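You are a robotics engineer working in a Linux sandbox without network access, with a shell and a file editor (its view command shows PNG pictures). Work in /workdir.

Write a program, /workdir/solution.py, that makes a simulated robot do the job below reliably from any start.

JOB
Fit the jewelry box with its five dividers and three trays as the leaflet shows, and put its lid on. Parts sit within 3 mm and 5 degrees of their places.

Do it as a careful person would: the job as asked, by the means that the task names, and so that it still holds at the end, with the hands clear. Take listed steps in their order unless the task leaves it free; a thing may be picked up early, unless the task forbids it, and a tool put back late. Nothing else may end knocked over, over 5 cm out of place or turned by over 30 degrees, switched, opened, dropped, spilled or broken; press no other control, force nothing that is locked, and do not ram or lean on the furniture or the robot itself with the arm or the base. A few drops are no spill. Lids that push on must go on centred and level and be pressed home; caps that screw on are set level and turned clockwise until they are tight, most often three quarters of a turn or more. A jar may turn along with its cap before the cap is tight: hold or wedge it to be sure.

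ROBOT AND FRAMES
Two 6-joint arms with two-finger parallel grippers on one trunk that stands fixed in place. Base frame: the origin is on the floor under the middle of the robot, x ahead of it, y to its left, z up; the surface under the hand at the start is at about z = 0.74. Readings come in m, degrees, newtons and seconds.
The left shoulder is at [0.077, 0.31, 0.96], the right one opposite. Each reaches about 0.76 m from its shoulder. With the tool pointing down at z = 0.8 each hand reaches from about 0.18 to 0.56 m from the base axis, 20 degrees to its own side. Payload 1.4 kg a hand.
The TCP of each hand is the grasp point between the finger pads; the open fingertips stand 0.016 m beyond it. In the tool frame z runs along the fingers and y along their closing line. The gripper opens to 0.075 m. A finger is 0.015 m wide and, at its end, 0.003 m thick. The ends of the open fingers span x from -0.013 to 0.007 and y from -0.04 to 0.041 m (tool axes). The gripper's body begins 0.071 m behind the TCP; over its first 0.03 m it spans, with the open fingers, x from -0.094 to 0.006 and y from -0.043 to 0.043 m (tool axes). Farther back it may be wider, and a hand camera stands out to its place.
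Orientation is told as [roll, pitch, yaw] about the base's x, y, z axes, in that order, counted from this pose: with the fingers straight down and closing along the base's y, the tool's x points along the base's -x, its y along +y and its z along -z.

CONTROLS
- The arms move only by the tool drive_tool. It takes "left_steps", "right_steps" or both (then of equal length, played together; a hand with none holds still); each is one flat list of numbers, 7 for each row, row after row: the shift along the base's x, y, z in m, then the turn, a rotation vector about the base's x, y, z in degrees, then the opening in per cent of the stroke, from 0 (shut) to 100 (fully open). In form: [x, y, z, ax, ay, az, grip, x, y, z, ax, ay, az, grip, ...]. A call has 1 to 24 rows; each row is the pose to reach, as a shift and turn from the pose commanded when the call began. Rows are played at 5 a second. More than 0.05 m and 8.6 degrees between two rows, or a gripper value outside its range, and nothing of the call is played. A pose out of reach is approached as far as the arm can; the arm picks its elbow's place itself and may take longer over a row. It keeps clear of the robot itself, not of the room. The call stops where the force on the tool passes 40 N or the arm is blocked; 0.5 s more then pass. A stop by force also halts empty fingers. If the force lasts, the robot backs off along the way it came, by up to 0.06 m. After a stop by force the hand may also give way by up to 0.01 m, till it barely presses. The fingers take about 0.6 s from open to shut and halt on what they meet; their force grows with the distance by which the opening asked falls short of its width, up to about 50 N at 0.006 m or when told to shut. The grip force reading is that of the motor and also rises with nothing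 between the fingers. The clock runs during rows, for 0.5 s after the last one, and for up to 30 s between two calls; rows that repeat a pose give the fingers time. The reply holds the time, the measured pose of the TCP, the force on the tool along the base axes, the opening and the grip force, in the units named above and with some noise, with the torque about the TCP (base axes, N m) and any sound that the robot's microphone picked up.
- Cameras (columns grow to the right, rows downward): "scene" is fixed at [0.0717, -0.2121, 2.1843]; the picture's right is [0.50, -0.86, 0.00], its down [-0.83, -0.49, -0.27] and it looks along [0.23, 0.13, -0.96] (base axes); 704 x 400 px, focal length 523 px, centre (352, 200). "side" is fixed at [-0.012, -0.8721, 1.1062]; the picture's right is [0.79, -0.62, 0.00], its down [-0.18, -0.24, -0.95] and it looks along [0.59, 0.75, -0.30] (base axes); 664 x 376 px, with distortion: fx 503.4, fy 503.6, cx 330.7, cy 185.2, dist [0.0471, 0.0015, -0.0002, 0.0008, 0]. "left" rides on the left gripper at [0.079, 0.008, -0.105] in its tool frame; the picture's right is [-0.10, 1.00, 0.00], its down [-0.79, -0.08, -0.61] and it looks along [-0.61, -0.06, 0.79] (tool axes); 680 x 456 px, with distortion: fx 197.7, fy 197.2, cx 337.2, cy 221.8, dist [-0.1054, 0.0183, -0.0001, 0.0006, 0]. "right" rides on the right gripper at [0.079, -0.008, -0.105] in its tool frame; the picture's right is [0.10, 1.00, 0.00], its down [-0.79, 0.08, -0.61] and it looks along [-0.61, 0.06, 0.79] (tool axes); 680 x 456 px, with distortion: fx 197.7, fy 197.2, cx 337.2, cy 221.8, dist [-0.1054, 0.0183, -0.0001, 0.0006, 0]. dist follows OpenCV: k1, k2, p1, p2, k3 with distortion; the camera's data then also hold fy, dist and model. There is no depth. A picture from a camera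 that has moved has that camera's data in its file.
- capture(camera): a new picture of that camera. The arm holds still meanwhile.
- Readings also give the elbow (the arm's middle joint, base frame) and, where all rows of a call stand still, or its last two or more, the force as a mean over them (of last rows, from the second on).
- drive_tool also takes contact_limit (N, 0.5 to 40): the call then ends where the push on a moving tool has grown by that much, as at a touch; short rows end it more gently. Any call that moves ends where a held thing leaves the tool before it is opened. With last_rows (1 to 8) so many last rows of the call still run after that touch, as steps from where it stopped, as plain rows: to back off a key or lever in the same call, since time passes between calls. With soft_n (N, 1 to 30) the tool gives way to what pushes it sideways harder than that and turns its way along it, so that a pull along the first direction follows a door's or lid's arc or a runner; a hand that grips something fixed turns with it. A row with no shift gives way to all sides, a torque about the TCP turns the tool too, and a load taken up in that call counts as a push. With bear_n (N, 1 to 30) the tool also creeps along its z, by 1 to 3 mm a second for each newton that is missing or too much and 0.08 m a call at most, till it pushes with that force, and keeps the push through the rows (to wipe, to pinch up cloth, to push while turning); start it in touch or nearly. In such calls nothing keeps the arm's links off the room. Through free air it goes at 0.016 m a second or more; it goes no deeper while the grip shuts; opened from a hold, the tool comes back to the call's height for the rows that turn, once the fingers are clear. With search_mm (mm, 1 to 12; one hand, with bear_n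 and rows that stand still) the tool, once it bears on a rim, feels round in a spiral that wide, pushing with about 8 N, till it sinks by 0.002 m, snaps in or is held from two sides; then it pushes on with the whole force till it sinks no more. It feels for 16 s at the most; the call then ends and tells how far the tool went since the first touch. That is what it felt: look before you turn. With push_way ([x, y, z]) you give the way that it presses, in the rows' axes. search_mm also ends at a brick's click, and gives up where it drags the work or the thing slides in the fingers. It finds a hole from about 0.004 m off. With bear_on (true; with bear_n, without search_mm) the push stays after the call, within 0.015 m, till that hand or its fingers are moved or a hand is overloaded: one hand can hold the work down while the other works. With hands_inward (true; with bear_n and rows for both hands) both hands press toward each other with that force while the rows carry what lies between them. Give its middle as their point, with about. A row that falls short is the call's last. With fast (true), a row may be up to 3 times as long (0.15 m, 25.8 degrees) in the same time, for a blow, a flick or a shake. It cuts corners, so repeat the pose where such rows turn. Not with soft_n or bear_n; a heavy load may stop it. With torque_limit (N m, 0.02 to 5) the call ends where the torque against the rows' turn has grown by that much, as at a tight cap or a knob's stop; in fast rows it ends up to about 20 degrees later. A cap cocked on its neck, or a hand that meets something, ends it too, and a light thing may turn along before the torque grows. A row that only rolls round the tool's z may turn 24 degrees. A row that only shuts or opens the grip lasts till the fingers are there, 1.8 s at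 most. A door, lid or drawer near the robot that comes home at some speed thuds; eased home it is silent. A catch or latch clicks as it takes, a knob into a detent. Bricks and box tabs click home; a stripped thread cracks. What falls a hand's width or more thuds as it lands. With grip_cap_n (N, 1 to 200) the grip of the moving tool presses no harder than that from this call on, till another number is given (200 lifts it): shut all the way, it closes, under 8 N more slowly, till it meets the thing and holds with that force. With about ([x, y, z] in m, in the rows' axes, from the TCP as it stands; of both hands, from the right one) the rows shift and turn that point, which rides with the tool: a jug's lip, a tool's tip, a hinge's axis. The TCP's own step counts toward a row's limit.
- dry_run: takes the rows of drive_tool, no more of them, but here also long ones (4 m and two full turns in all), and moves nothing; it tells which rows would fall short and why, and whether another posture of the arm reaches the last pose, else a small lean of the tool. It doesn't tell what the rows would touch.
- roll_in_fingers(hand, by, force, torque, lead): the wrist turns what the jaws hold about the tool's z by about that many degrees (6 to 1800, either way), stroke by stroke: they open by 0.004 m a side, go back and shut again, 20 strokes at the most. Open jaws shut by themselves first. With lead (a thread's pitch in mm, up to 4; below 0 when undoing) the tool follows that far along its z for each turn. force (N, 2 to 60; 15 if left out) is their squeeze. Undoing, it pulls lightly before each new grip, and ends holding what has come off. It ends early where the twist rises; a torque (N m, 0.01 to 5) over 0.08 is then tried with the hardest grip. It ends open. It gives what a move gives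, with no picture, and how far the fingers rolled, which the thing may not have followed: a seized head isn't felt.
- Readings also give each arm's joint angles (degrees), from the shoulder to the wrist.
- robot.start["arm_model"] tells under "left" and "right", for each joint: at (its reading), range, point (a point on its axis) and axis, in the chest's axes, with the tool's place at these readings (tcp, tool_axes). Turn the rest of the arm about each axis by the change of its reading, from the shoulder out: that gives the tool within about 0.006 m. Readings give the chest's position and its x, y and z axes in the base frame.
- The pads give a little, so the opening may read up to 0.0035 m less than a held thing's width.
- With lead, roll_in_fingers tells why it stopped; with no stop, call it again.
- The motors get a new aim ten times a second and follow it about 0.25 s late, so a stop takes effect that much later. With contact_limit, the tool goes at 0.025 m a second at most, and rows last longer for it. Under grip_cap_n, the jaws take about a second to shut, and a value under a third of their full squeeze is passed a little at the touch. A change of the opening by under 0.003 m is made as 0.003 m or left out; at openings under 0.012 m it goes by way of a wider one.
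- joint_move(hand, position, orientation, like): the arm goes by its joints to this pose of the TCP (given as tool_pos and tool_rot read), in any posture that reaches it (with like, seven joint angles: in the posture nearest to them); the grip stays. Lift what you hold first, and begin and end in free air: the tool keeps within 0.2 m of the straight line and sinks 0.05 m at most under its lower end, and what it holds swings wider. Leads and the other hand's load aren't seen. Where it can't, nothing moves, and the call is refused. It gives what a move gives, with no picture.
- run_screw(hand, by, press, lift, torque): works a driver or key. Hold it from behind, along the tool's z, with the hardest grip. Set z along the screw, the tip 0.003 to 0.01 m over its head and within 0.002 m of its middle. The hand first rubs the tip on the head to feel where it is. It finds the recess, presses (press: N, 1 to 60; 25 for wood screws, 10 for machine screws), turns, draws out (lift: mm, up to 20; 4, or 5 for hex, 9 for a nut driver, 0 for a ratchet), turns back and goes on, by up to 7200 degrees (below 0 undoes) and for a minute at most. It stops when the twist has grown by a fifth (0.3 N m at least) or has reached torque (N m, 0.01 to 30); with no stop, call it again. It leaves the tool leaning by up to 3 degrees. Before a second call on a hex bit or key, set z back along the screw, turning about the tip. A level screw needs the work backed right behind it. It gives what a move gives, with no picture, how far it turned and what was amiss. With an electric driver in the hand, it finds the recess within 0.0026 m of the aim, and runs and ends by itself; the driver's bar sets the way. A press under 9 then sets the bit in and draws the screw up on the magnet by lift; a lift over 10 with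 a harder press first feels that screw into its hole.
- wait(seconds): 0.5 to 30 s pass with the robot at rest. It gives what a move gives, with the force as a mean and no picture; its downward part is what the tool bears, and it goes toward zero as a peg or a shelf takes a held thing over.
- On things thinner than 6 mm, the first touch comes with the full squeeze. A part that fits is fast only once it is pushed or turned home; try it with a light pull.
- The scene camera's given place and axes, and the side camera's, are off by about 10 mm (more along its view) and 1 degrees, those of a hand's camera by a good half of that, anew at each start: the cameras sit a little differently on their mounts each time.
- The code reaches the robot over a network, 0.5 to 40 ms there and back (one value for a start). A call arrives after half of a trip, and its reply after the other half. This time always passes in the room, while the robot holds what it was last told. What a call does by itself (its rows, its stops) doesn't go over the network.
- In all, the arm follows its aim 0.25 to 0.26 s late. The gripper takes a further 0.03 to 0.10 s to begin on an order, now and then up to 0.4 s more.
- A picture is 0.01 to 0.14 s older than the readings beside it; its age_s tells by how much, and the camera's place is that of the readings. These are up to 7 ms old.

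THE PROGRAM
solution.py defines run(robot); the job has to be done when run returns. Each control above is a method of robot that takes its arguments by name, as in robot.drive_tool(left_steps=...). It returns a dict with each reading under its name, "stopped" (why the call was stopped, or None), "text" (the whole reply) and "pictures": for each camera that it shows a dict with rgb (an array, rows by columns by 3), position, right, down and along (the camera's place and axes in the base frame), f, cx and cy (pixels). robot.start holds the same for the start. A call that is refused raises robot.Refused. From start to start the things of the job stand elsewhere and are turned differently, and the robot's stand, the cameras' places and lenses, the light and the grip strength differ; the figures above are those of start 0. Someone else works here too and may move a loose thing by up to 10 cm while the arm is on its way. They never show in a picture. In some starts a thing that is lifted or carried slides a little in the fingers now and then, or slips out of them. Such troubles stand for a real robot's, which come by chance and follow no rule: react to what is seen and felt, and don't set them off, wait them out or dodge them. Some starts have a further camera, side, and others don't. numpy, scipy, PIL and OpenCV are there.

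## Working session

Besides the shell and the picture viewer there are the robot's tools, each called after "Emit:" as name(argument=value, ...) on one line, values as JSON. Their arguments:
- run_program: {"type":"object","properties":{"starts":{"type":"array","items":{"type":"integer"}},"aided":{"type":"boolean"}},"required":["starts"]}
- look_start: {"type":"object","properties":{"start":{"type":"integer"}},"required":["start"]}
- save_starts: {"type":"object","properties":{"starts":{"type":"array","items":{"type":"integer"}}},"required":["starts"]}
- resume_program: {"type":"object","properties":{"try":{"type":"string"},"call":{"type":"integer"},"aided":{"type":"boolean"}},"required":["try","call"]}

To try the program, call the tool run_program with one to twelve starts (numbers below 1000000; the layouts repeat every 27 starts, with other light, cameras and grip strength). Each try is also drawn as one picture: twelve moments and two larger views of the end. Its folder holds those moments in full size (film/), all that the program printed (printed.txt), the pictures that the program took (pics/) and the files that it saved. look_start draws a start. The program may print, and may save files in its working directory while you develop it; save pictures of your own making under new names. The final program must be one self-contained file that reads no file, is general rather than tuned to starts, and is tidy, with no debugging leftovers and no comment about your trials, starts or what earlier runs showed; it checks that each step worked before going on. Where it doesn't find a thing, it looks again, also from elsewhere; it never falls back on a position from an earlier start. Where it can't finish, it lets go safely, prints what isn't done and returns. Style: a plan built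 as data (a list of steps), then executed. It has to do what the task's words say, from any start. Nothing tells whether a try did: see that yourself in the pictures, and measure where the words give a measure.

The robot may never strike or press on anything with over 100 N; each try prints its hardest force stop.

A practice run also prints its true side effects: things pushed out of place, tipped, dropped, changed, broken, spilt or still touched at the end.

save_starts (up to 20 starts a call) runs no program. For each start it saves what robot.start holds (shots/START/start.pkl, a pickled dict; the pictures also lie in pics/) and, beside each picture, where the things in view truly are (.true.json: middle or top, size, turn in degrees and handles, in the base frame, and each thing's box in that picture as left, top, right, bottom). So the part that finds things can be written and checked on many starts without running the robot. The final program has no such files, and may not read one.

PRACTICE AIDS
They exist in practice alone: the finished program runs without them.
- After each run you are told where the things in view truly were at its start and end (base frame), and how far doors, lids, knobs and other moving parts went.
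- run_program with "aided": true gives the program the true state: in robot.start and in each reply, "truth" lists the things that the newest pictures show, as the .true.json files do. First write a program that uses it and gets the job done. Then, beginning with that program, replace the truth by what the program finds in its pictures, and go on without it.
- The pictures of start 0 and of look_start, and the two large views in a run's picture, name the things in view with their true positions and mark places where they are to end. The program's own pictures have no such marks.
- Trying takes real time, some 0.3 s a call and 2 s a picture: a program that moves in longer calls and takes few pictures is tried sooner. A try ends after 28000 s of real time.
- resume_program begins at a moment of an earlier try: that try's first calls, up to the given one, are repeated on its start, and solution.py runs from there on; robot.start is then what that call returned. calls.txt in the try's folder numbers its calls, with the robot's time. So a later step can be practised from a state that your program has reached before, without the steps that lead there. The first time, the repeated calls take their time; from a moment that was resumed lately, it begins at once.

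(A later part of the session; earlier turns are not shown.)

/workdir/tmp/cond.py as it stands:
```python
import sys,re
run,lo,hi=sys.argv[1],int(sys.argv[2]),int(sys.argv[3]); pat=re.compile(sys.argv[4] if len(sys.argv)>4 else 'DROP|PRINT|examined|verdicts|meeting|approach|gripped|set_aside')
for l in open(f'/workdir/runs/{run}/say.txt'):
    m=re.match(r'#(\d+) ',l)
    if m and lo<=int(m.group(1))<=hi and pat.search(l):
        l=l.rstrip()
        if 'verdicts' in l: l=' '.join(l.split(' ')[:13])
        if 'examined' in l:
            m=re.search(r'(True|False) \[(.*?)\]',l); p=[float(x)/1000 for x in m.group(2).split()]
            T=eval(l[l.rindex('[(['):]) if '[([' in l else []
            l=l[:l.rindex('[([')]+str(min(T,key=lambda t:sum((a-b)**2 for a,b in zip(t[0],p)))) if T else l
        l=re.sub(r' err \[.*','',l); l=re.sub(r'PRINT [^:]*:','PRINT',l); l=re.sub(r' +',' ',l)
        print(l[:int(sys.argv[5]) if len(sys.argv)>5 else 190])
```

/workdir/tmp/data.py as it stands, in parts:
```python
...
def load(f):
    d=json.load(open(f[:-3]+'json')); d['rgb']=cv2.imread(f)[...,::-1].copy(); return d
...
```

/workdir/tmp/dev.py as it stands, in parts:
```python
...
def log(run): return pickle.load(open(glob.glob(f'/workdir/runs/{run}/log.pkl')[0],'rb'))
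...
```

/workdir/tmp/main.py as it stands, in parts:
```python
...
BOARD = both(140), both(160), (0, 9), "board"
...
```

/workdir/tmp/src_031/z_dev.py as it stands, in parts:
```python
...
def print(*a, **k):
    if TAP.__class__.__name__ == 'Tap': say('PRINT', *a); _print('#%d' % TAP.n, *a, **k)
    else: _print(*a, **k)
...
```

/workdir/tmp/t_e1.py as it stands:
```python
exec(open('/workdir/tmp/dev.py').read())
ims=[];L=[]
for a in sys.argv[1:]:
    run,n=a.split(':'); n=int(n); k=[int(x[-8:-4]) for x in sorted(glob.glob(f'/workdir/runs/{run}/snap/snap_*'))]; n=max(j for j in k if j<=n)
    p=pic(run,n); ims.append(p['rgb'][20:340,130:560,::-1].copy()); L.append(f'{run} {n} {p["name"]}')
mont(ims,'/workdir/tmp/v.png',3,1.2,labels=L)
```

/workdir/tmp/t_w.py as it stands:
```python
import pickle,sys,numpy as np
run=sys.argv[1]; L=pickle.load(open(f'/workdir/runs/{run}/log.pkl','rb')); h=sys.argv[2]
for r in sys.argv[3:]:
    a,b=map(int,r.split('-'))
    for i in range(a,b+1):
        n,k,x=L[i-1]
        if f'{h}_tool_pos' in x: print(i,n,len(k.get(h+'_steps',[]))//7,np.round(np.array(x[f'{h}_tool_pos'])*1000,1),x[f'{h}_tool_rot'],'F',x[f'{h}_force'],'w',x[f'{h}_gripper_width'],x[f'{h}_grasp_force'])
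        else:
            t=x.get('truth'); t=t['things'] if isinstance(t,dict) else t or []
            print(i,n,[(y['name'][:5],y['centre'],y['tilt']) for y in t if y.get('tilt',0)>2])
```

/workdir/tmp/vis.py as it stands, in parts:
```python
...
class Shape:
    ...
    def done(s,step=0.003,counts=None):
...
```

Emit:
run_program(starts=[131,132,133,134,135,136,137,138,139,140,141,142], aided=true)

```text
start 131: the program ran to its end; ended at 1870 s after 1056 calls; force stops 0; side effects: none; picture: runs/034_start131/film.png
truly, at the start (base frame, m): jewelry box middle [0.459, -0.042, 0.771], turned -65.0 degrees; long divider middle [0.557, 0.261, 0.763], turned -84.0 degrees; long divider middle [0.605, 0.266, 0.763], turned -84.0 degrees; short divider middle [0.414, 0.245, 0.763], turned -84.0 degrees; short divider middle [0.462, 0.25, 0.763], turned -84.0 degrees; short divider middle [0.509, 0.255, 0.763], turned -84.0 degrees; red-lined tray middle [0.632, -0.227, 0.758], turned 79.0 degrees; green-lined tray middle [0.369, -0.22, 0.758], turned -85.0 degrees; blue-lined tray middle [0.434, -0.345, 0.758], turned -95.0 degrees; jewelry box lid middle [0.632, -0.433, 0.766], turned -91.0 degrees; tray board middle [0.516, -0.352, 0.744], turned -95.0 degrees; divider board middle [0.533, 0.258, 0.749], turned -84.0 degrees
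truly, at the end (base frame, m): jewelry box middle [0.378, -0.002, 0.771], turned -99.0 degrees; long divider middle [0.358, 0.001, 0.762], turned 81.0 degrees; long divider middle [0.398, -0.006, 0.762], turned 81.0 degrees; short divider middle [0.386, 0.042, 0.762], turned 171.0 degrees; short divider middle [0.371, -0.047, 0.762], turned -9.0 degrees; short divider middle [0.378, -0.002, 0.762], turned 171.0 degrees; red-lined tray middle [0.388, 0.055, 0.785], turned 81.0 degrees; green-lined tray middle [0.379, -0.003, 0.785], turned -99.0 degrees; blue-lined tray middle [0.403, -0.166, 0.749], turned 95.0 degrees; jewelry box lid middle [0.632, -0.433, 0.766], turned -91.0 degrees; tray board middle [0.516, -0.352, 0.744], turned -95.0 degrees; divider board middle [0.534, 0.258, 0.749], turned -84.0 degrees
#66 fit the far long divider: dropped on purpose
#279 fit the right short divider: dropped on purpose
#322 fit the right short divider: dropped on purpose
#549 fit the left short divider: no grasp reaches the short
#864 put the blue tray on the right: dropped on purpose
#885 put the blue tray on the right: no blue was found
#902 put the blue tray on the right: no blue was found
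#919 put the blue tray on the right: no blue was found
#936 put the blue tray on the right: no blue was found
#953 put the blue tray on the right: no blue was found
#970 put the blue tray on the right: no blue was found
#987 put the blue tray on the right: no blue was found
#1004 put the blue tray on the right: no blue was found
#1021 put the blue tray on the right: no blue was found
#1038 put the blue tray on the right: no blue was found
#1055 put the blue tray on the right: no blue was found
#1056 not done: put the blue tray on the right; put the lid on
#1056 end t=1870 real=3080

start 132: the program ran to its end; ended at 5252 s after 4725 calls; force stops 0; side effects: none; picture: runs/034_start132/film.png
truly, at the start (base frame, m): jewelry box middle [0.466, 0.037, 0.771], turned -97.0 degrees; long divider middle [0.544, 0.347, 0.763], turned -100.0 degrees; long divider middle [0.591, 0.339, 0.763], turned -100.0 degrees; short divider middle [0.402, 0.371, 0.763], turned -100.0 degrees; short divider middle [0.449, 0.363, 0.763], turned -100.0 degrees; short divider middle [0.496, 0.355, 0.763], turned -100.0 degrees; red-lined tray middle [0.395, -0.401, 0.758], turned 178.0 degrees; green-lined tray middle [0.414, -0.119, 0.755], turned 89.0 degrees; blue-lined tray middle [0.415, -0.276, 0.758], turned -92.0 degrees; jewelry box lid middle [0.573, -0.252, 0.766], turned 79.0 degrees; tray board middle [0.497, -0.279, 0.744], turned -92.0 degrees; divider board middle [0.52, 0.351, 0.749], turned -100.0 degrees
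truly, at the end (base frame, m): jewelry box middle [0.408, 0.01, 0.771], turned -91.0 degrees; long divider middle [0.429, 0.01, 0.762], turned -90.0 degrees; long divider middle [0.388, 0.01, 0.762], turned -90.0 degrees; short divider middle [0.411, 0.054, 0.789], turned -1.0 degrees; short divider middle [0.408, -0.035, 0.762], turned 0.0 degrees; short divider middle [0.408, 0.01, 0.762], turned 0.0 degrees; red-lined tray middle [0.395, -0.402, 0.758], turned 178.0 degrees; green-lined tray middle [0.414, -0.121, 0.755], turned 89.0 degrees; blue-lined tray middle [0.415, -0.276, 0.758], turned -92.0 degrees; jewelry box lid middle [0.573, -0.252, 0.766], turned 79.0 degrees; divider board middle [0.522, 0.351, 0.749], turned -99.0 degrees; tray board middle [0.497, -0.279, 0.744], turned -92.0 degrees
#66 fit the far long divider: dropped on purpose
#81 fit the far long divider: no grasp reaches the long
#98 fit the far long divider: the fingers did not get round the long
#133 fit the far long divider: the left arm stopped: stopped in row 4 (left hand): the held thing left the tool; the commanded pose is now the measured one
#256 fit the near long divider: dropped on purpose
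#276 fit the near long divider: no grasp reaches the long
#300 fit the near long divider: the long is not where it was
#337 fit the near long divider: the fingers did not get round the long
#500 fit the right short divider: dropped on purpose
#542 fit the right short divider: dropped on purpose
#716 fit the right short divider: the short does not go down
#826 fit the right short divider: the short does not go down
#936 fit the right short divider: the short does not go down
#1073 fit the right short divider: the short does not go down
#1186 fit the right short divider: the short does not go down
#1295 fit the right short divider: the short does not go down
#1402 fit the right short divider: the short does not go down
#1511 fit the right short divider: the short does not go down
#1619 fit the right short divider: the short does not go down
#1765 fit the middle short divider: dropped on purpose
#1903 fit the left short divider: no grasp reaches the short
#2191 fit the left short divider: the short does not pass the rim
#2440 fit the left short divider: the short does not pass the rim
#2695 fit the left short divider: the short does not pass the rim
#2951 fit the left short divider: the short does not pass the rim
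#3207 fit the left short divider: the short does not pass the rim
#3458 fit the left short divider: the short does not pass the rim
#3710 fit the left short divider: the short does not pass the rim
#3958 fit the left short divider: the short does not pass the rim
#4207 fit the left short divider: the short does not pass the rim
#4457 fit the left short divider: the short does not pass the rim
#4713 fit the left short divider: the short does not pass the rim
#4725 not done: fit the left short divider; put the red tray on the left; put the green tray in the middle; put the blue tray on the right; put the lid on
#4725 end t=5252 real=8844

start 133: the program ran to its end; ended at 1342 s after 1189 calls; force stops 0; side effects: none; picture: runs/034_start133/film.png
truly, at the start (base frame, m): jewelry box middle [0.549, 0.094, 0.771], turned -113.0 degrees; long divider middle [0.617, 0.385, 0.763], turned -90.0 degrees; long divider middle [0.665, 0.385, 0.763], turned -90.0 degrees; short divider middle [0.473, 0.385, 0.763], turned -90.0 degrees; short divider middle [0.521, 0.385, 0.763], turned -90.0 degrees; short divider middle [0.569, 0.385, 0.763], turned -90.0 degrees; red-lined tray middle [0.368, -0.313, 0.756], turned -96.0 degrees; green-lined tray middle [0.36, -0.041, 0.753], turned 86.0 degrees; blue-lined tray middle [0.45, -0.182, 0.758], turned 72.0 degrees; jewelry box lid middle [0.7, -0.264, 0.766], turned 27.0 degrees; tray board middle [0.548, -0.221, 0.744], turned -94.0 degrees
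truly, at the end (base frame, m): jewelry box middle [0.349, 0.127, 0.771], turned -103.0 degrees; long divider middle [0.369, 0.123, 0.762], turned 77.0 degrees; long divider middle [0.329, 0.131, 0.762], turned 77.0 degrees; short divider middle [0.339, 0.083, 0.762], turned 167.0 degrees; short divider middle [0.349, 0.127, 0.762], turned 167.0 degrees; short divider middle [0.359, 0.171, 0.762], turned -13.0 degrees; red-lined tray middle [0.363, 0.185, 0.785], turned 77.0 degrees; green-lined tray middle [0.349, 0.126, 0.785], turned 77.0 degrees; blue-lined tray middle [0.336, 0.068, 0.785], turned 77.0 degrees; jewelry box lid middle [0.349, 0.126, 0.814], turned 77.0 degrees; divider board middle [0.584, 0.384, 0.749], turned -90.0 degrees
#68 fit the far long divider: dropped on purpose
#109 fit the far long divider: dropped on purpose
#267 fit the far long divider: the left arm stopped: stopped in row 1 (left hand): the held thing left the tool; the commanded pose is now the measured one
#832 put the red tray on the left: dropped on purpose
#1189 done
#1189 end t=1342 real=2002

start 134: the program ran to its end; ended at 1358 s after 1204 calls; force stops 0; side effects: none; picture: runs/034_start134/film.png
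truly, at the start (base frame, m): jewelry box middle [0.48, 0.145, 0.771], turned -109.0 degrees; long divider middle [0.565, 0.462, 0.763], turned -92.0 degrees; long divider middle [0.613, 0.461, 0.763], turned -92.0 degrees; short divider middle [0.422, 0.467, 0.763], turned -92.0 degrees; short divider middle [0.47, 0.466, 0.763], turned -92.0 degrees; short divider middle [0.518, 0.464, 0.763], turned -92.0 degrees; red-lined tray middle [0.463, -0.182, 0.758], turned 152.0 degrees; green-lined tray middle [0.322, -0.074, 0.749], turned -174.0 degrees; blue-lined tray middle [0.572, -0.036, 0.758], turned 113.0 degrees; jewelry box lid middle [0.668, -0.206, 0.766], turned 8.0 degrees; tray board middle [0.543, -0.15, 0.744], turned -89.0 degrees; divider board middle [0.541, 0.463, 0.749], turned -92.0 degrees
truly, at the end (base frame, m): jewelry box middle [0.367, 0.117, 0.771], turned -102.0 degrees; long divider middle [0.387, 0.113, 0.762], turned -102.0 degrees; long divider middle [0.347, 0.121, 0.762], turned -102.0 degrees; short divider middle [0.358, 0.073, 0.762], turned 168.0 degrees; short divider middle [0.368, 0.117, 0.762], turned 168.0 degrees; short divider middle [0.376, 0.161, 0.762], turned 168.0 degrees; red-lined tray middle [0.38, 0.174, 0.785], turned -102.0 degrees; green-lined tray middle [0.368, 0.117, 0.785], turned 78.0 degrees; blue-lined tray middle [0.356, 0.059, 0.785], turned 78.0 degrees; jewelry box lid middle [0.367, 0.116, 0.814], turned -102.0 degrees; divider board middle [0.542, 0.463, 0.749], turned -92.0 degrees
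#151 fit the near long divider: dropped on purpose
#759 put the green tray in the middle: dropped on purpose
#881 put the blue tray on the right: dropped on purpose
#1008 put the lid on: dropped on purpose
#1026 put the lid on: the lid is not where it was
#1112 put the lid on: the lid does not sit in its place
#1204 done
#1204 end t=1358 real=1956

start 135: the program ran to its end; ended at 1577 s after 452 calls; force stops 0; side effects: none; picture: runs/034_start135/film.png
truly, at the start (base frame, m): jewelry box middle [0.486, -0.009, 0.771], turned -102.0 degrees; long divider middle [0.557, 0.311, 0.763], turned -97.0 degrees; long divider middle [0.605, 0.306, 0.763], turned -97.0 degrees; short divider middle [0.414, 0.327, 0.763], turned -97.0 degrees; short divider middle [0.462, 0.322, 0.763], turned -97.0 degrees; short divider middle [0.509, 0.316, 0.763], turned -97.0 degrees; red-lined tray middle [0.432, -0.477, 0.756], turned -172.0 degrees; green-lined tray middle [0.54, -0.197, 0.758], turned -105.0 degrees; blue-lined tray middle [0.392, -0.286, 0.758], turned -50.0 degrees; jewelry box lid middle [0.648, -0.369, 0.766], turned 12.0 degrees; tray board middle [0.52, -0.314, 0.744], turned -87.0 degrees; divider board middle [0.533, 0.314, 0.749], turned -97.0 degrees
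truly, at the end (base frame, m): jewelry box middle [0.405, 0.019, 0.771], turned -101.0 degrees; long divider middle [0.425, 0.016, 0.762], turned 79.0 degrees; long divider middle [0.434, 0.051, 0.789], turned -85.0 degrees; short divider middle [0.414, 0.327, 0.763], turned -97.0 degrees; short divider middle [0.462, 0.322, 0.763], turned -97.0 degrees; short divider middle [0.509, 0.316, 0.763], turned -97.0 degrees; red-lined tray middle [0.432, -0.477, 0.756], turned -172.0 degrees; green-lined tray middle [0.54, -0.197, 0.758], turned -105.0 degrees; blue-lined tray middle [0.392, -0.286, 0.758], turned -50.0 degrees; jewelry box lid middle [0.648, -0.369, 0.766], turned 12.0 degrees; tray board middle [0.52, -0.314, 0.744], turned -87.0 degrees; divider board middle [0.533, 0.314, 0.749], turned -97.0 degrees
#163 fit the near long divider: dropped on purpose
#196 fit the near long divider: no long was found
#214 fit the near long divider: no long was found
#234 fit the near long divider: no long was found
#259 fit the near long divider: no long was found
#279 fit the near long divider: no long was found
#313 fit the near long divider: no long was found
#356 fit the near long divider: the fingers missed the long
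#378 fit the near long divider: no long was found
#410 fit the near long divider: no long was found
#438 fit the near long divider: no long was found
#451 fit the near long divider: no long was found
#452 not done: fit the near long divider; fit the right short divider; fit the middle short divider; fit the left short divider; put the red tray on the left; put the green tray in the middle; put the blue tray on the right; put the lid on
#452 end t=1577 real=3137

start 136: the program ran to its end; ended at 1024 s after 965 calls; force stops 0; side effects: none; picture: runs/034_start136/film.png
truly, at the start (base frame, m): jewelry box middle [0.503, 0.11, 0.771], turned -72.0 degrees; long divider middle [0.594, 0.389, 0.763], turned -92.0 degrees; long divider middle [0.642, 0.387, 0.763], turned -92.0 degrees; short divider middle [0.45, 0.395, 0.763], turned -92.0 degrees; short divider middle [0.498, 0.393, 0.763], turned -92.0 degrees; short divider middle [0.546, 0.391, 0.763], turned -92.0 degrees; red-lined tray middle [0.545, -0.28, 0.758], turned 35.0 degrees; green-lined tray middle [0.683, 0.01, 0.749], turned -117.0 degrees; blue-lined tray middle [0.471, -0.121, 0.758], turned 48.0 degrees; jewelry box lid middle [0.706, -0.259, 0.766], turned 78.0 degrees; divider board middle [0.57, 0.39, 0.749], turned -92.0 degrees; tray board middle [0.579, -0.215, 0.744], turned -92.0 degrees
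truly, at the end (base frame, m): jewelry box middle [0.395, 0.047, 0.771], turned -79.0 degrees; long divider middle [0.375, 0.043, 0.762], turned -79.0 degrees; long divider middle [0.415, 0.051, 0.762], turned -79.0 degrees; short divider middle [0.404, 0.002, 0.762], turned -169.0 degrees; short divider middle [0.395, 0.047, 0.762], turned -169.0 degrees; short divider middle [0.386, 0.091, 0.762], turned -169.0 degrees; red-lined tray middle [0.384, 0.106, 0.785], turned 101.0 degrees; green-lined tray middle [0.395, 0.049, 0.785], turned -79.0 degrees; blue-lined tray middle [0.406, -0.01, 0.785], turned 101.0 degrees; jewelry box lid middle [0.396, 0.048, 0.814], turned 101.0 degrees; divider board middle [0.568, 0.389, 0.749], turned -93.0 degrees
#68 fit the far long divider: dropped on purpose
#631 put the green tray in the middle: dropped on purpose
#754 put the blue tray on the right: dropped on purpose
#875 put the lid on: dropped on purpose
#965 done
#965 end t=1024 real=1506

start 137: the program ran to its end; ended at 866 s after 866 calls; force stops 0; side effects: none; picture: runs/034_start137/film.png
truly, at the start (base frame, m): jewelry box middle [0.514, 0.123, 0.771], turned -97.0 degrees; long divider middle [0.542, 0.443, 0.763], turned -104.0 degrees; long divider middle [0.588, 0.431, 0.763], turned -104.0 degrees; short divider middle [0.402, 0.477, 0.763], turned -104.0 degrees; short divider middle [0.448, 0.465, 0.763], turned -104.0 degrees; short divider middle [0.495, 0.454, 0.763], turned -104.0 degrees; red-lined tray middle [0.319, 0.011, 0.754], turned 88.0 degrees; green-lined tray middle [0.347, -0.091, 0.757], turned -65.0 degrees; blue-lined tray middle [0.562, -0.108, 0.758], turned 162.0 degrees; jewelry box lid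 middle [0.386, -0.319, 0.764], turned -111.0 degrees; tray board middle [0.507, -0.162, 0.744], turned -93.0 degrees; divider board middle [0.518, 0.448, 0.749], turned -104.0 degrees
truly, at the end (base frame, m): jewelry box middle [0.345, 0.115, 0.771], turned -102.0 degrees; long divider middle [0.365, 0.111, 0.762], turned 78.0 degrees; long divider middle [0.325, 0.12, 0.762], turned 78.0 degrees; short divider middle [0.336, 0.071, 0.762], turned 168.0 degrees; short divider middle [0.345, 0.116, 0.762], turned 168.0 degrees; short divider middle [0.355, 0.16, 0.762], turned 168.0 degrees; red-lined tray middle [0.357, 0.174, 0.785], turned 78.0 degrees; green-lined tray middle [0.345, 0.117, 0.785], turned -102.0 degrees; blue-lined tray middle [0.333, 0.058, 0.785], turned -102.0 degrees; jewelry box lid middle [0.346, 0.116, 0.814], turned -102.0 degrees; divider board middle [0.52, 0.448, 0.749], turned -104.0 degrees
#776 put the lid on: dropped on purpose
#866 done
#866 end t=866 real=1228

start 138: the program ran to its end; ended at 866 s after 859 calls; force stops 0; side effects: none; picture: runs/034_start138/film.png
truly, at the start (base frame, m): jewelry box middle [0.455, 0.001, 0.771], turned -109.0 degrees; long divider middle [0.541, 0.309, 0.763], turned -92.0 degrees; long divider middle [0.589, 0.307, 0.763], turned -92.0 degrees; short divider middle [0.397, 0.313, 0.763], turned -92.0 degrees; short divider middle [0.445, 0.311, 0.763], turned -92.0 degrees; short divider middle [0.493, 0.31, 0.763], turned -92.0 degrees; red-lined tray middle [0.333, -0.467, 0.756], turned 180.0 degrees; green-lined tray middle [0.355, -0.231, 0.758], turned 130.0 degrees; blue-lined tray middle [0.413, -0.347, 0.758], turned -85.0 degrees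; jewelry box lid middle [0.597, -0.353, 0.766], turned 11.0 degrees; tray board middle [0.495, -0.34, 0.744], turned -85.0 degrees; divider board middle [0.517, 0.309, 0.749], turned -92.0 degrees
truly, at the end (base frame, m): jewelry box middle [0.403, 0.0, 0.771], turned -102.0 degrees; long divider middle [0.423, -0.005, 0.762], turned 78.0 degrees; long divider middle [0.383, 0.004, 0.762], turned -102.0 degrees; short divider middle [0.394, -0.044, 0.762], turned 168.0 degrees; short divider middle [0.404, 0.0, 0.762], turned 168.0 degrees; short divider middle [0.413, 0.044, 0.762], turned 168.0 degrees; red-lined tray middle [0.416, 0.058, 0.785], turned -102.0 degrees; green-lined tray middle [0.404, 0.0, 0.785], turned -103.0 degrees; blue-lined tray middle [0.391, -0.059, 0.785], turned -102.0 degrees; jewelry box lid middle [0.403, 0.0, 0.814], turned 77.0 degrees; tray board middle [0.495, -0.34, 0.744], turned -85.0 degrees; divider board middle [0.518, 0.309, 0.749], turned -92.0 degrees
#769 put the lid on: dropped on purpose
#859 done
#859 end t=866 real=1283

start 139: the program ran to its end; ended at 1186 s after 1017 calls; force stops 0; side effects: none; picture: runs/034_start139/film.png
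truly, at the start (base frame, m): jewelry box middle [0.485, 0.013, 0.771], turned -76.0 degrees; long divider middle [0.546, 0.294, 0.763], turned -95.0 degrees; long divider middle [0.593, 0.29, 0.763], turned -95.0 degrees; short divider middle [0.402, 0.305, 0.763], turned -95.0 degrees; short divider middle [0.45, 0.302, 0.763], turned -95.0 degrees; short divider middle [0.498, 0.298, 0.763], turned -95.0 degrees; red-lined tray middle [0.433, -0.412, 0.758], turned 165.0 degrees; green-lined tray middle [0.294, -0.125, 0.749], turned -29.0 degrees; blue-lined tray middle [0.432, -0.286, 0.758], turned -90.0 degrees; jewelry box lid middle [0.603, -0.244, 0.766], turned 82.0 degrees; tray board middle [0.514, -0.285, 0.744], turned -90.0 degrees; divider board middle [0.522, 0.296, 0.749], turned -95.0 degrees
truly, at the end (base frame, m): jewelry box middle [0.362, 0.049, 0.771], turned -99.0 degrees; long divider middle [0.383, 0.046, 0.762], turned 81.0 degrees; long divider middle [0.342, 0.052, 0.762], turned -99.0 degrees; short divider middle [0.355, 0.005, 0.762], turned 171.0 degrees; short divider middle [0.37, 0.093, 0.762], turned 171.0 degrees; short divider middle [0.363, 0.049, 0.762], turned 171.0 degrees; red-lined tray middle [0.372, 0.108, 0.785], turned -99.0 degrees; green-lined tray middle [0.363, 0.049, 0.785], turned 81.0 degrees; blue-lined tray middle [0.353, -0.009, 0.785], turned -99.0 degrees; jewelry box lid middle [0.363, 0.049, 0.814], turned 81.0 degrees; divider board middle [0.522, 0.296, 0.749], turned -95.0 degrees; tray board middle [0.514, -0.285, 0.744], turned -90.0 degrees
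#168 fit the near long divider: dropped on purpose
#385 fit the middle short divider: dropped on purpose
#493 fit the left short divider: no grasp reaches the short
#733 put the green tray in the middle: dropped on purpose
#931 put the lid on: dropped on purpose
#1017 done
#1017 end t=1186 real=1842

start 140: the program ran to its end; ended at 1438 s after 950 calls; force stops 0; side effects: none; picture: runs/034_start140/film.png
truly, at the start (base frame, m): jewelry box middle [0.495, 0.058, 0.771], turned -68.0 degrees; long divider middle [0.544, 0.35, 0.763], turned -91.0 degrees; long divider middle [0.592, 0.349, 0.763], turned -91.0 degrees; short divider middle [0.4, 0.353, 0.763], turned -91.0 degrees; short divider middle [0.448, 0.352, 0.763], turned -91.0 degrees; short divider middle [0.496, 0.351, 0.763], turned -91.0 degrees; red-lined tray middle [0.38, -0.426, 0.754], turned 101.0 degrees; green-lined tray middle [0.474, -0.148, 0.758], turned -113.0 degrees; blue-lined tray middle [0.415, -0.291, 0.758], turned 37.0 degrees; jewelry box lid middle [0.631, -0.359, 0.766], turned -48.0 degrees; tray board middle [0.517, -0.258, 0.744], turned -95.0 degrees; divider board middle [0.52, 0.351, 0.749], turned -91.0 degrees
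truly, at the end (base frame, m): jewelry box middle [0.407, 0.037, 0.771], turned -78.0 degrees; long divider middle [0.427, 0.041, 0.762], turned 102.0 degrees; long divider middle [0.387, 0.032, 0.762], turned -78.0 degrees; short divider middle [0.45, 0.259, 0.743], turned 175.0 degrees; short divider middle [0.417, -0.007, 0.762], turned -168.0 degrees; short divider middle [0.408, 0.037, 0.762], turned 12.0 degrees; red-lined tray middle [0.38, -0.426, 0.754], turned 101.0 degrees; green-lined tray middle [0.474, -0.148, 0.758], turned -113.0 degrees; blue-lined tray middle [0.415, -0.291, 0.758], turned 37.0 degrees; jewelry box lid middle [0.631, -0.359, 0.766], turned -48.0 degrees; divider board middle [0.536, 0.407, 0.749], turned -95.0 degrees; tray board middle [0.517, -0.258, 0.744], turned -95.0 degrees
#262 fit the right short divider: dropped on purpose
#305 fit the right short divider: dropped on purpose
#347 fit the right short divider: dropped on purpose
#601 fit the left short divider: no grasp reaches the short
#619 fit the left short divider: no grasp reaches the short
#651 fit the left short divider: the fingers missed the short
#685 fit the left short divider: the fingers missed the short
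#720 fit the left short divider: the fingers missed the short
#756 fit the left short divider: the fingers missed the short
#786 fit the left short divider: the fingers did not get round the short
#820 fit the left short divider: the fingers missed the short
#849 fit the left short divider: the fingers did not get round the short
#880 fit the left short divider: the fingers did not get round the short
#914 fit the left short divider: the fingers missed the short
#948 fit the left short divider: the fingers missed the short
#950 not done: fit the left short divider; put the red tray on the left; put the green tray in the middle; put the blue tray on the right; put the lid on
#950 end t=1438 real=2172

start 141: the program ran to its end; ended at 1476 s after 1232 calls; force stops 0; side effects: none; picture: runs/034_start141/film.png
truly, at the start (base frame, m): jewelry box middle [0.488, -0.006, 0.771], turned -121.0 degrees; long divider middle [0.552, 0.321, 0.763], turned -89.0 degrees; long divider middle [0.6, 0.322, 0.763], turned -89.0 degrees; short divider middle [0.408, 0.318, 0.763], turned -89.0 degrees; short divider middle [0.456, 0.319, 0.763], turned -89.0 degrees; short divider middle [0.504, 0.32, 0.763], turned -89.0 degrees; red-lined tray middle [0.444, -0.517, 0.749], turned -90.0 degrees; green-lined tray middle [0.325, -0.179, 0.754], turned 95.0 degrees; blue-lined tray middle [0.394, -0.328, 0.758], turned 74.0 degrees; jewelry box lid middle [0.692, -0.356, 0.765], turned -161.0 degrees; tray board middle [0.522, -0.314, 0.744], turned -90.0 degrees; divider board middle [0.528, 0.321, 0.749], turned -89.0 degrees
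truly, at the end (base frame, m): jewelry box middle [0.414, 0.024, 0.771], turned -101.0 degrees; long divider middle [0.434, 0.02, 0.762], turned -101.0 degrees; long divider middle [0.393, 0.028, 0.762], turned -101.0 degrees; short divider middle [0.232, -0.503, 0.754], turned -21.0 degrees; short divider middle [0.458, 0.319, 0.763], turned -89.0 degrees; short divider middle [0.506, 0.32, 0.763], turned -89.0 degrees; red-lined tray middle [0.444, -0.517, 0.749], turned -90.0 degrees; green-lined tray middle [0.325, -0.179, 0.754], turned 95.0 degrees; blue-lined tray middle [0.394, -0.328, 0.758], turned 74.0 degrees; jewelry box lid middle [0.692, -0.356, 0.765], turned -161.0 degrees; tray board middle [0.522, -0.314, 0.744], turned -90.0 degrees; divider board middle [0.53, 0.321, 0.749], turned -89.0 degrees
#246 fit the right short divider: dropped on purpose
#378 fit the right short divider: the short does not show where it should
#472 fit the right short divider: the short does not show where it should
#544 fit the right short divider: the short does not show where it should
#658 fit the right short divider: the short does not go down
#773 fit the right short divider: the short does not go down
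#888 fit the right short divider: the short does not go down
#1002 fit the right short divider: the short does not go down
#1170 fit the right short divider: the short does not go down
#1175 fit the right short divider: there is no room to put the short down
#1176 fit the right short divider: there is no room to put the short down
#1177 fit the right short divider: there is no room to put the short down
#1232 not done: fit the right short divider; fit the middle short divider; fit the left short divider; put the red tray on the left; put the green tray in the middle; put the blue tray on the right; put the lid on
#1232 end t=1476 real=2404

start 142: the program ran to its end; ended at 591 s after 550 calls; force stops 0; side effects: none; picture: runs/034_start142/film.png
truly, at the start (base frame, m): jewelry box middle [0.553, 0.078, 0.771], turned -104.0 degrees; long divider middle [0.602, 0.389, 0.763], turned -90.0 degrees; long divider middle [0.65, 0.388, 0.763], turned -90.0 degrees; short divider middle [0.458, 0.39, 0.763], turned -90.0 degrees; short divider middle [0.506, 0.39, 0.763], turned -90.0 degrees; short divider middle [0.554, 0.389, 0.763], turned -90.0 degrees; red-lined tray middle [0.491, -0.358, 0.758], turned 80.0 degrees; green-lined tray middle [0.381, -0.095, 0.754], turned -93.0 degrees; blue-lined tray middle [0.443, -0.234, 0.758], turned -2.0 degrees; jewelry box lid middle [0.721, -0.268, 0.766], turned 130.0 degrees; tray board middle [0.578, -0.223, 0.744], turned -91.0 degrees
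truly, at the end (base frame, m): jewelry box middle [0.361, 0.061, 0.771], turned -88.0 degrees; long divider middle [0.381, 0.062, 0.762], turned -88.0 degrees; long divider middle [0.341, 0.061, 0.762], turned -88.0 degrees; short divider middle [0.362, 0.016, 0.762], turned -178.0 degrees; short divider middle [0.361, 0.062, 0.762], turned -178.0 degrees; short divider middle [0.209, 0.493, 0.754], turned -157.0 degrees; red-lined tray middle [0.491, -0.358, 0.758], turned 80.0 degrees; green-lined tray middle [0.381, -0.095, 0.754], turned -93.0 degrees; blue-lined tray middle [0.443, -0.234, 0.758], turned -2.0 degrees; jewelry box lid middle [0.721, -0.268, 0.766], turned 130.0 degrees; tray board middle [0.578, -0.223, 0.744], turned -91.0 degrees; divider board middle [0.576, 0.387, 0.749], turned -91.0 degrees
#423 fit the left short divider: dropped on purpose
#462 fit the left short divider: the short does not show in the fingers
#473 fit the left short divider: row 1 steps farther than a row can; nothing moved
#476 fit the left short divider: row 1 steps farther than a row can; nothing moved
#477 fit the left short divider: row 1 steps farther than a row can; nothing moved
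#478 fit the left short divider: row 1 steps farther than a row can; nothing moved
#479 fit the left short divider: row 1 steps farther than a row can; nothing moved
#480 fit the left short divider: row 1 steps farther than a row can; nothing moved
#481 fit the left short divider: row 1 steps farther than a row can; nothing moved
#482 fit the left short divider: row 1 steps farther than a row can; nothing moved
#483 fit the left short divider: row 1 steps farther than a row can; nothing moved
#484 fit the left short divider: row 1 steps farther than a row can; nothing moved
#539 clear the hands: row 1 steps farther than a row can; nothing moved
#540 clear the hands: row 1 steps farther than a row can; nothing moved
#541 clear the hands: row 1 steps farther than a row can; nothing moved
#542 clear the hands: row 1 steps farther than a row can; nothing moved
#543 clear the hands: row 1 steps farther than a row can; nothing moved
#544 clear the hands: row 1 steps farther than a row can; nothing moved
#545 clear the hands: row 1 steps farther than a row can; nothing moved
#546 clear the hands: row 1 steps farther than a row can; nothing moved
#547 clear the hands: row 1 steps farther than a row can; nothing moved
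#548 clear the hands: row 1 steps farther than a row can; nothing moved
#549 clear the hands: row 1 steps farther than a row can; nothing moved
#550 clear the hands: row 1 steps farther than a row can; nothing moved
#550 not done: fit the left short divider; put the red tray on the left; put the green tray in the middle; put the blue tray on the right; put the lid on
#550 end t=590 real=949
```

```bash
cd /workdir
python tmp/cond.py 034_start142 420 480 '.' 170 | grep -v "survey" | tail -22
```

```text
#438 look L:box 0.95/445/s1
#438 verdicts 208 2 49/0.99(r-109 p13 z786) 49/1.00(r-104 p14 z786) 49/1.00(r-104 p14 z786)
#440 look L:short 1.00/48/s0
#440 examined short at [360. 115.] True [363.8 108.6 786.3] tilt 109 ['L:short 1.00/48/s0'] ERR [ 0.5 -0.8 0.2] ([0.36, 0.107, 0.786], 107)
#440 ==== put_in ('short', -45, 0, 90) t=472 real=794
#440 approach short left pitch 108 roll -6 w 28.0 cost 3.8 [369.1 96.7 790.8] 28
#443 look L:short 0.84/128/s4 L:box 0.89/434/s5
#446 look L:short 0.86/180/s9 L:box 0.97/384/s6
#457 look L:short 0.80/177/s1 L:box 0.93/271/s1
#458 gripped w 4.8 miss [-1.3 2. 2.6 -0.2 -0.9 0.5]
#462 look L:shortX0.13/52/s1>0.33/49/s2
#462 PRINT the short does not show in the fingers
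#465 ==== put_in ('short', -45, 0, 90) t=504 real=844
#465 meeting left [437.8 76.5 999.9] [ 9. 23.9 133.8 -68.5 34.8 90.8] taker [ 31.8 23.8 133.1 -66.8 31.8 -90. ] gap 93
#467 approach short right pitch 0 roll 0 w 6.0 cost 0.3 [402.9 80.4 997.9] 1
#471 look R:short?- R:box 0.91/600/s6
#473 PRINT row 1 steps farther than a row can; nothing moved
#476 PRINT row 1 steps farther than a row can; nothing moved
#477 PRINT row 1 steps farther than a row can; nothing moved
#478 PRINT row 1 steps farther than a row can; nothing moved
#479 PRINT row 1 steps farther than a row can; nothing moved
#480 PRINT row 1 steps farther than a row can; nothing moved
```

```bash
cd /workdir; python tmp/t_w.py 034_start142 right 466-472 | cut -c1-150; python - <<'EOF'
import pickle
L=pickle.load(open('/workdir/runs/034_start142/log.pkl','rb'))
for i in (468,469,471): print(L[i][0],L[i][2].get('right_joint angles'),L[i][2].get('left_joint angles'),L[i][2].get('stopped'))
EOF
python tmp/t_e1.py 034_start142:457 034_start142:462 034_start142:471 034_start135:190 034_start135:193 034_start131:878
```

```text
466 drive_tool 0 [ 231.3 -508.5  978.7] [1.6, -11.6, -23.9] F [-0.1, -0.3, -0.6] w 0.0123 0.0
467 drive_tool 0 [ 231.3 -508.5  978.7] [1.6, -11.6, -23.9] F [0.4, 0.0, -0.7] w 0.0123 0.2
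468 drive_tool 24 [ 520.4 -230.8  950.5] [-71.0, -39.2, 125.3] F [0.2, 0.7, 0.4] w 0.0363 0.1
469 drive_tool 13 [ 400.1  -46.4 1000.4] [-91.7, 0.1, 176.5] F [0.8, 0.1, 0.5] w 0.0363 0.0
470 wait 0 [ 399.4  -46.1 1001.8] [-91.8, 0.7, 176.7] F [0.0, 0.4, -0.1] w 0.0363 0.0
471 capture [('short', [0.388, 0.085, 1.016], 93), ('green', [0.381, -0.095, 0.754], 5)]
472 drive_tool 11 [ 399.1 -126.1 1004.3] [-91.1, 1.9, 176.6] F [0.0, 0.7, 1.2] w 0.0363 0.0
drive_tool [17.5, 18.6, 0.0, 146.2, -79.5, 21.0, -85.7] [8.6, 18.4, 0.0, 129.6, -47.2, 33.2, 80.5] None
wait [17.5, 18.6, 0.0, 146.2, -79.9, 20.9, -86.0] [8.6, 18.4, 0.0, 129.6, -47.2, 33.2, 80.5] None
drive_tool [2.1, 17.7, 0.0, 149.5, -88.1, 5.6, -81.1] [8.6, 18.4, 0.0, 129.6, -47.2, 33.2, 80.5] None
```

View /workdir/tmp/v.png

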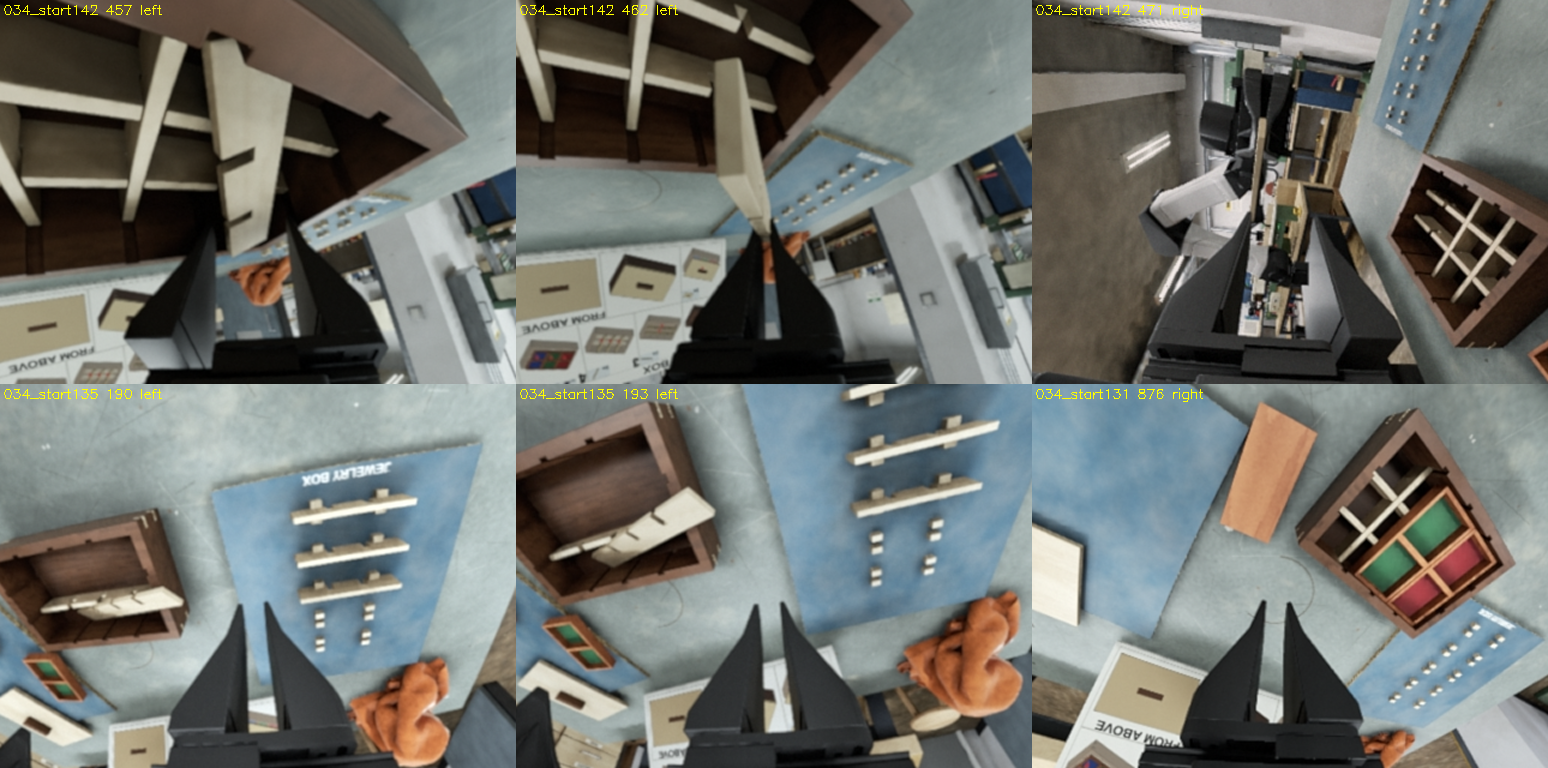

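```bash
cd /workdir; python tmp/cond.py 034_start132 543 720 'DROP|PRINT|examined|verdicts|meeting|approach|gripped|set_aside|hold|watch' 165 | head -24; echo; python tmp/cond.py 034_start141 246 660 'DROP|PRINT|examined|verdicts|meeting|approach|gripped|set_aside|hold|watch' 165 | head -24
```

```text
#557 verdicts 208 2 47/0.98(r89 p18 z786) 47/0.98(r89 p18 z786) 47/0.98(r89 p18 z786)
#559 examined short at [395. -12.5] True [392.1 -10.7 786.8] tilt 89 ['L:short 1.00/86/s1'] ERR [ 1.1 -0.5 -0.4] ([0.39, -0.004, 0.787], 88)
#559 approach short left pitch 89 roll 0 w 27.7 cost 0.2 [391. 3. 786.5] 5
#562 approach short right pitch 88 roll 0 w 27.8 cost 0.1 [390.7 3.6 787.5] 5
#583 gripped w 26.9 miss [ 0.1 -0.3 2.2 0.1 -0.2 -0.2]
#587 hold [ 0.1 0.3 -2.4 0.3 0.6 0.1] w 26.9
#587 meeting right [290.9 143.3 937.9] [ 56.8 17.7 131.1 -32.8 59. -104. ] taker [ 14.6 12.3 101. 61.5 70.7 15.5] gap 49
#589 approach short left pitch 0 roll 0 w 6.0 cost 0.3 [341.3 147.1 911.4] 179
#606 gripped w 5.5 miss [-1.7 0.1 3.4 -0.1 -0.1 -0. ]
#613 hold [ 3.8 -0.2 -2.7 0.4 0.2 -0.4] w 5.4
#620 watch L:short 0.98/28/s0 L:box 0.91/339/s1 R:box 0.98/305/s0 R:short 0.84/101/s0 rel [ 2.4 0.4 85.4 -0.4 -0.2 -0.7] ERR [-0.7 0.7 0.2]
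#630 watch L:short 0.95/29/s0 L:box 0.91/336/s1 R:box 0.95/262/s0 R:short 0.91/99/s0 rel [ 0.6 -0.8 62.1 -0.1 -0. 0.1] ERR [-0.5 0.4 -0.1]
#636 watch L:short 0.95/26/s0 L:box 0.88/400/s0 R:box 0.98/269/s0 R:short 0.89/97/s0 rel [-0. -0.5 57. 0. 0.1 -0. ] ERR [ 0. 0.7 -0.2]
#646 watch L:short 0.98/25/s0 L:box 0.87/392/s1 R:box 0.95/280/s0 R:short 0.86/93/s0 rel [ 0.4 0.4 49. 0.4 -0. 0. ] ERR [-0.6 0.5 -0.2]
#671 watch L:short?- L:box 0.77/404/s1 R:box 0.98/253/s0 R:short?- rel [-0.1 -0.1 6.7 -0. 0.1 -0. ] ERR [-0.1 0.2 -0.5]
#675 watch L:short?- L:box 0.77/399/s0 R:box 0.99/256/s0 R:short?- rel [ 0. -0.1 6.6 -0. -0.2 0.1] ERR [-0. 0.1 0.4]
#684 watch L:short?- L:box 0.76/388/s0 R:box 0.99/255/s0 R:short?- rel [-0.2 0.2 7.4 -0.2 0.1 -0.1] ERR [-0.2 0.5 0.2]
#688 watch L:short?- L:box 0.76/401/s1 R:box 0.97/254/s0 R:short?- rel [-0. -0.1 6.7 -0. 0.1 -0.3] ERR [-0. 0.1 0.5]
#697 watch L:short?- L:box 0.82/404/s1 R:box 0.98/256/s0 R:short?- rel [-0.2 -0.4 6.6 0.2 -0.1 -0. ] ERR [0.7 0.8 0.4]
#701 watch L:short?- L:box 0.76/405/s0 R:box 0.99/247/s0 R:short?- rel [-0.1 -0.4 6.5 -0.2 0.1 -0. ] ERR [ 0.9 -0.1 0.3]
#710 watch L:short?- L:box 0.79/400/s0 R:box 0.99/255/s0 R:short?- rel [-0.3 -0.4 6.6 -0. -0.1 0.2] ERR [-0.3 0.8 0.4]
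#714 watch L:short?- L:box 0.78/402/s3 R:box 1.00/248/s1 R:short?- rel [-0.1 -0.6 6.6 -0.4 -0.1 -0.1] ERR [-0.1 -0.3 0.4]
#716 PRINT the short does not go down

#246 PRINT dropped on purpose
#263 verdicts 208 2 40/0.76(r91 p-18 z787) 40/0.75(r91 p-18 z787) 40/0.75(r91 p-18 z787)
#265 examined short at [432.5 57.5] True [418.1 63.5 786.4] tilt 91 ['R:short 0.79/146/s0'] ERR [-1.6 0.4 -1.2] ([0.407, 0.056, 0.787], 93)
#265 approach short left pitch 91 roll 0 w 27.7 cost 0.0 [417. 49.7 786.6] 176
#285 gripped w 27.0 miss [-1. 0.5 2.6 -0.5 -0.1 -0.3]
#289 hold [ 1. -0. -2.8 -0.1 -0.1 0.2] w 27.0
#289 meeting left [ 297. -143.3 937. ] [ 56.1 19.8 132.4 -39.6 58.3 -102.2] taker [ 14.6 12.3 101. 61.5 70.7 15.5] gap 57
#291 approach short right pitch 0 roll 0 w 6.0 cost 0.1 [ 340.5 -147.4 913.2] 1
#309 gripped w 5.4 miss [-0.8 0.4 2.8 -0. -0.7 -0.1]
#316 hold [ 1.3 0.3 -3.2 0.1 2.2 0.2] w 5.4
#323 watch R:short 0.98/31/s0 R:box 0.94/496/s2 L:box 0.88/478/s0 L:short 0.69/77/s1>0.64/72/s0 rel [-5.2 -2.2 82.1 1.5 1.7 0.3] ERR [-0.3 0.1 -1.2]
#334 watch R:short 0.98/30/s0 R:box 0.94/466/s0 L:box 0.84/424/s1 L:short 0.93/111/s2 rel [-0.4 -1. 64. -0.7 0.2 0.2] ERR [-0.5 -0.2 -0.2]
#341 watch R:short 0.98/26/s0 R:box 0.92/464/s0 L:box 0.89/418/s0 L:short 0.91/104/s0 rel [-0.3 0.3 57.4 -0.3 0.2 0.2] ERR [-0.2 0. 0.2]
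#350 watch R:short 0.95/26/s0 R:box 0.93/471/s1 L:box 0.89/417/s0 L:short 0.90/92/s0 rel [ 0.1 0.8 48.6 0.1 0.1 -0.1] ERR [0.2 0.4 0.4]
#378 watch R:short?- R:box 0.93/439/s0 L:box 0.89/438/s0 L:shortX0.40/29/s0>0.53/29/s9 rel [-0.4 -0. 2.3 0.2 0. 0. ] ERR [-0.5 0.6 0.1]
#378 PRINT the short does not show where it should
#391 watch R:short 1.00/28/s0 L:box 0.93/495/s0 R:box 0.95/492/s0 L:short 0.91/98/s0 rel [ 2.6 -2.3 79.5 -0.2 0.3 0.3] ERR [ 0.2 -0.1 0.3]
#402 watch R:short 1.00/29/s0 R:box 0.91/472/s0 L:box 0.93/435/s0 L:short 0.91/99/s0 rel [-0.8 0.9 63. 0.2 0.1 0.1] ERR [0.3 0.7 0.8]
#408 watch R:short 1.00/29/s0 R:box 0.93/468/s1 L:box 0.93/429/s0 L:short 0.90/98/s0 rel [ 0.4 -0.3 57.7 0. -0. 0. ] ERR [0.3 0.4 0.5]
#418 watch R:short 1.00/24/s0 R:box 0.92/470/s0 L:box 0.92/428/s0 L:short 0.92/83/s0 rel [-0.2 0.2 47.6 0.1 0. 0. ] ERR [-0.1 -0.2 0.4]
#444 watch R:short?- R:box 0.94/442/s0 L:box 0.92/447/s0 L:short 0.63/28/s0>0.47/28/s9 rel [-0.2 0.2 3.6 0.2 -0. 0.1] ERR [-0.1 -0.2 0.4]
#449 watch R:short?- R:box 0.95/441/s0 L:box 0.92/449/s0 L:short 0.63/28/s0>0.47/28/s8 rel [ 0. -0.4 3. 0. -0.2 0.2] ERR [-0.1 0.3 0.8]
#458 watch R:short?- R:box 0.96/441/s1 L:box 0.91/450/s0 L:short 0.62/27/s0>0.60/27/s8 rel [ 0.4 -0.9 3.3 -0.2 -0.2 -0.1] ERR [ 0.2 -0.2 1.1]
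#463 watch R:short?- R:box 0.94/440/s1 L:box 0.91/450/s0 L:short 0.69/27/s0>0.58/27/s8 rel [ 0.2 -0.7 2.8 -0.2 -0.2 0. ] ERR [-0.9 -0.3 0.6]
```

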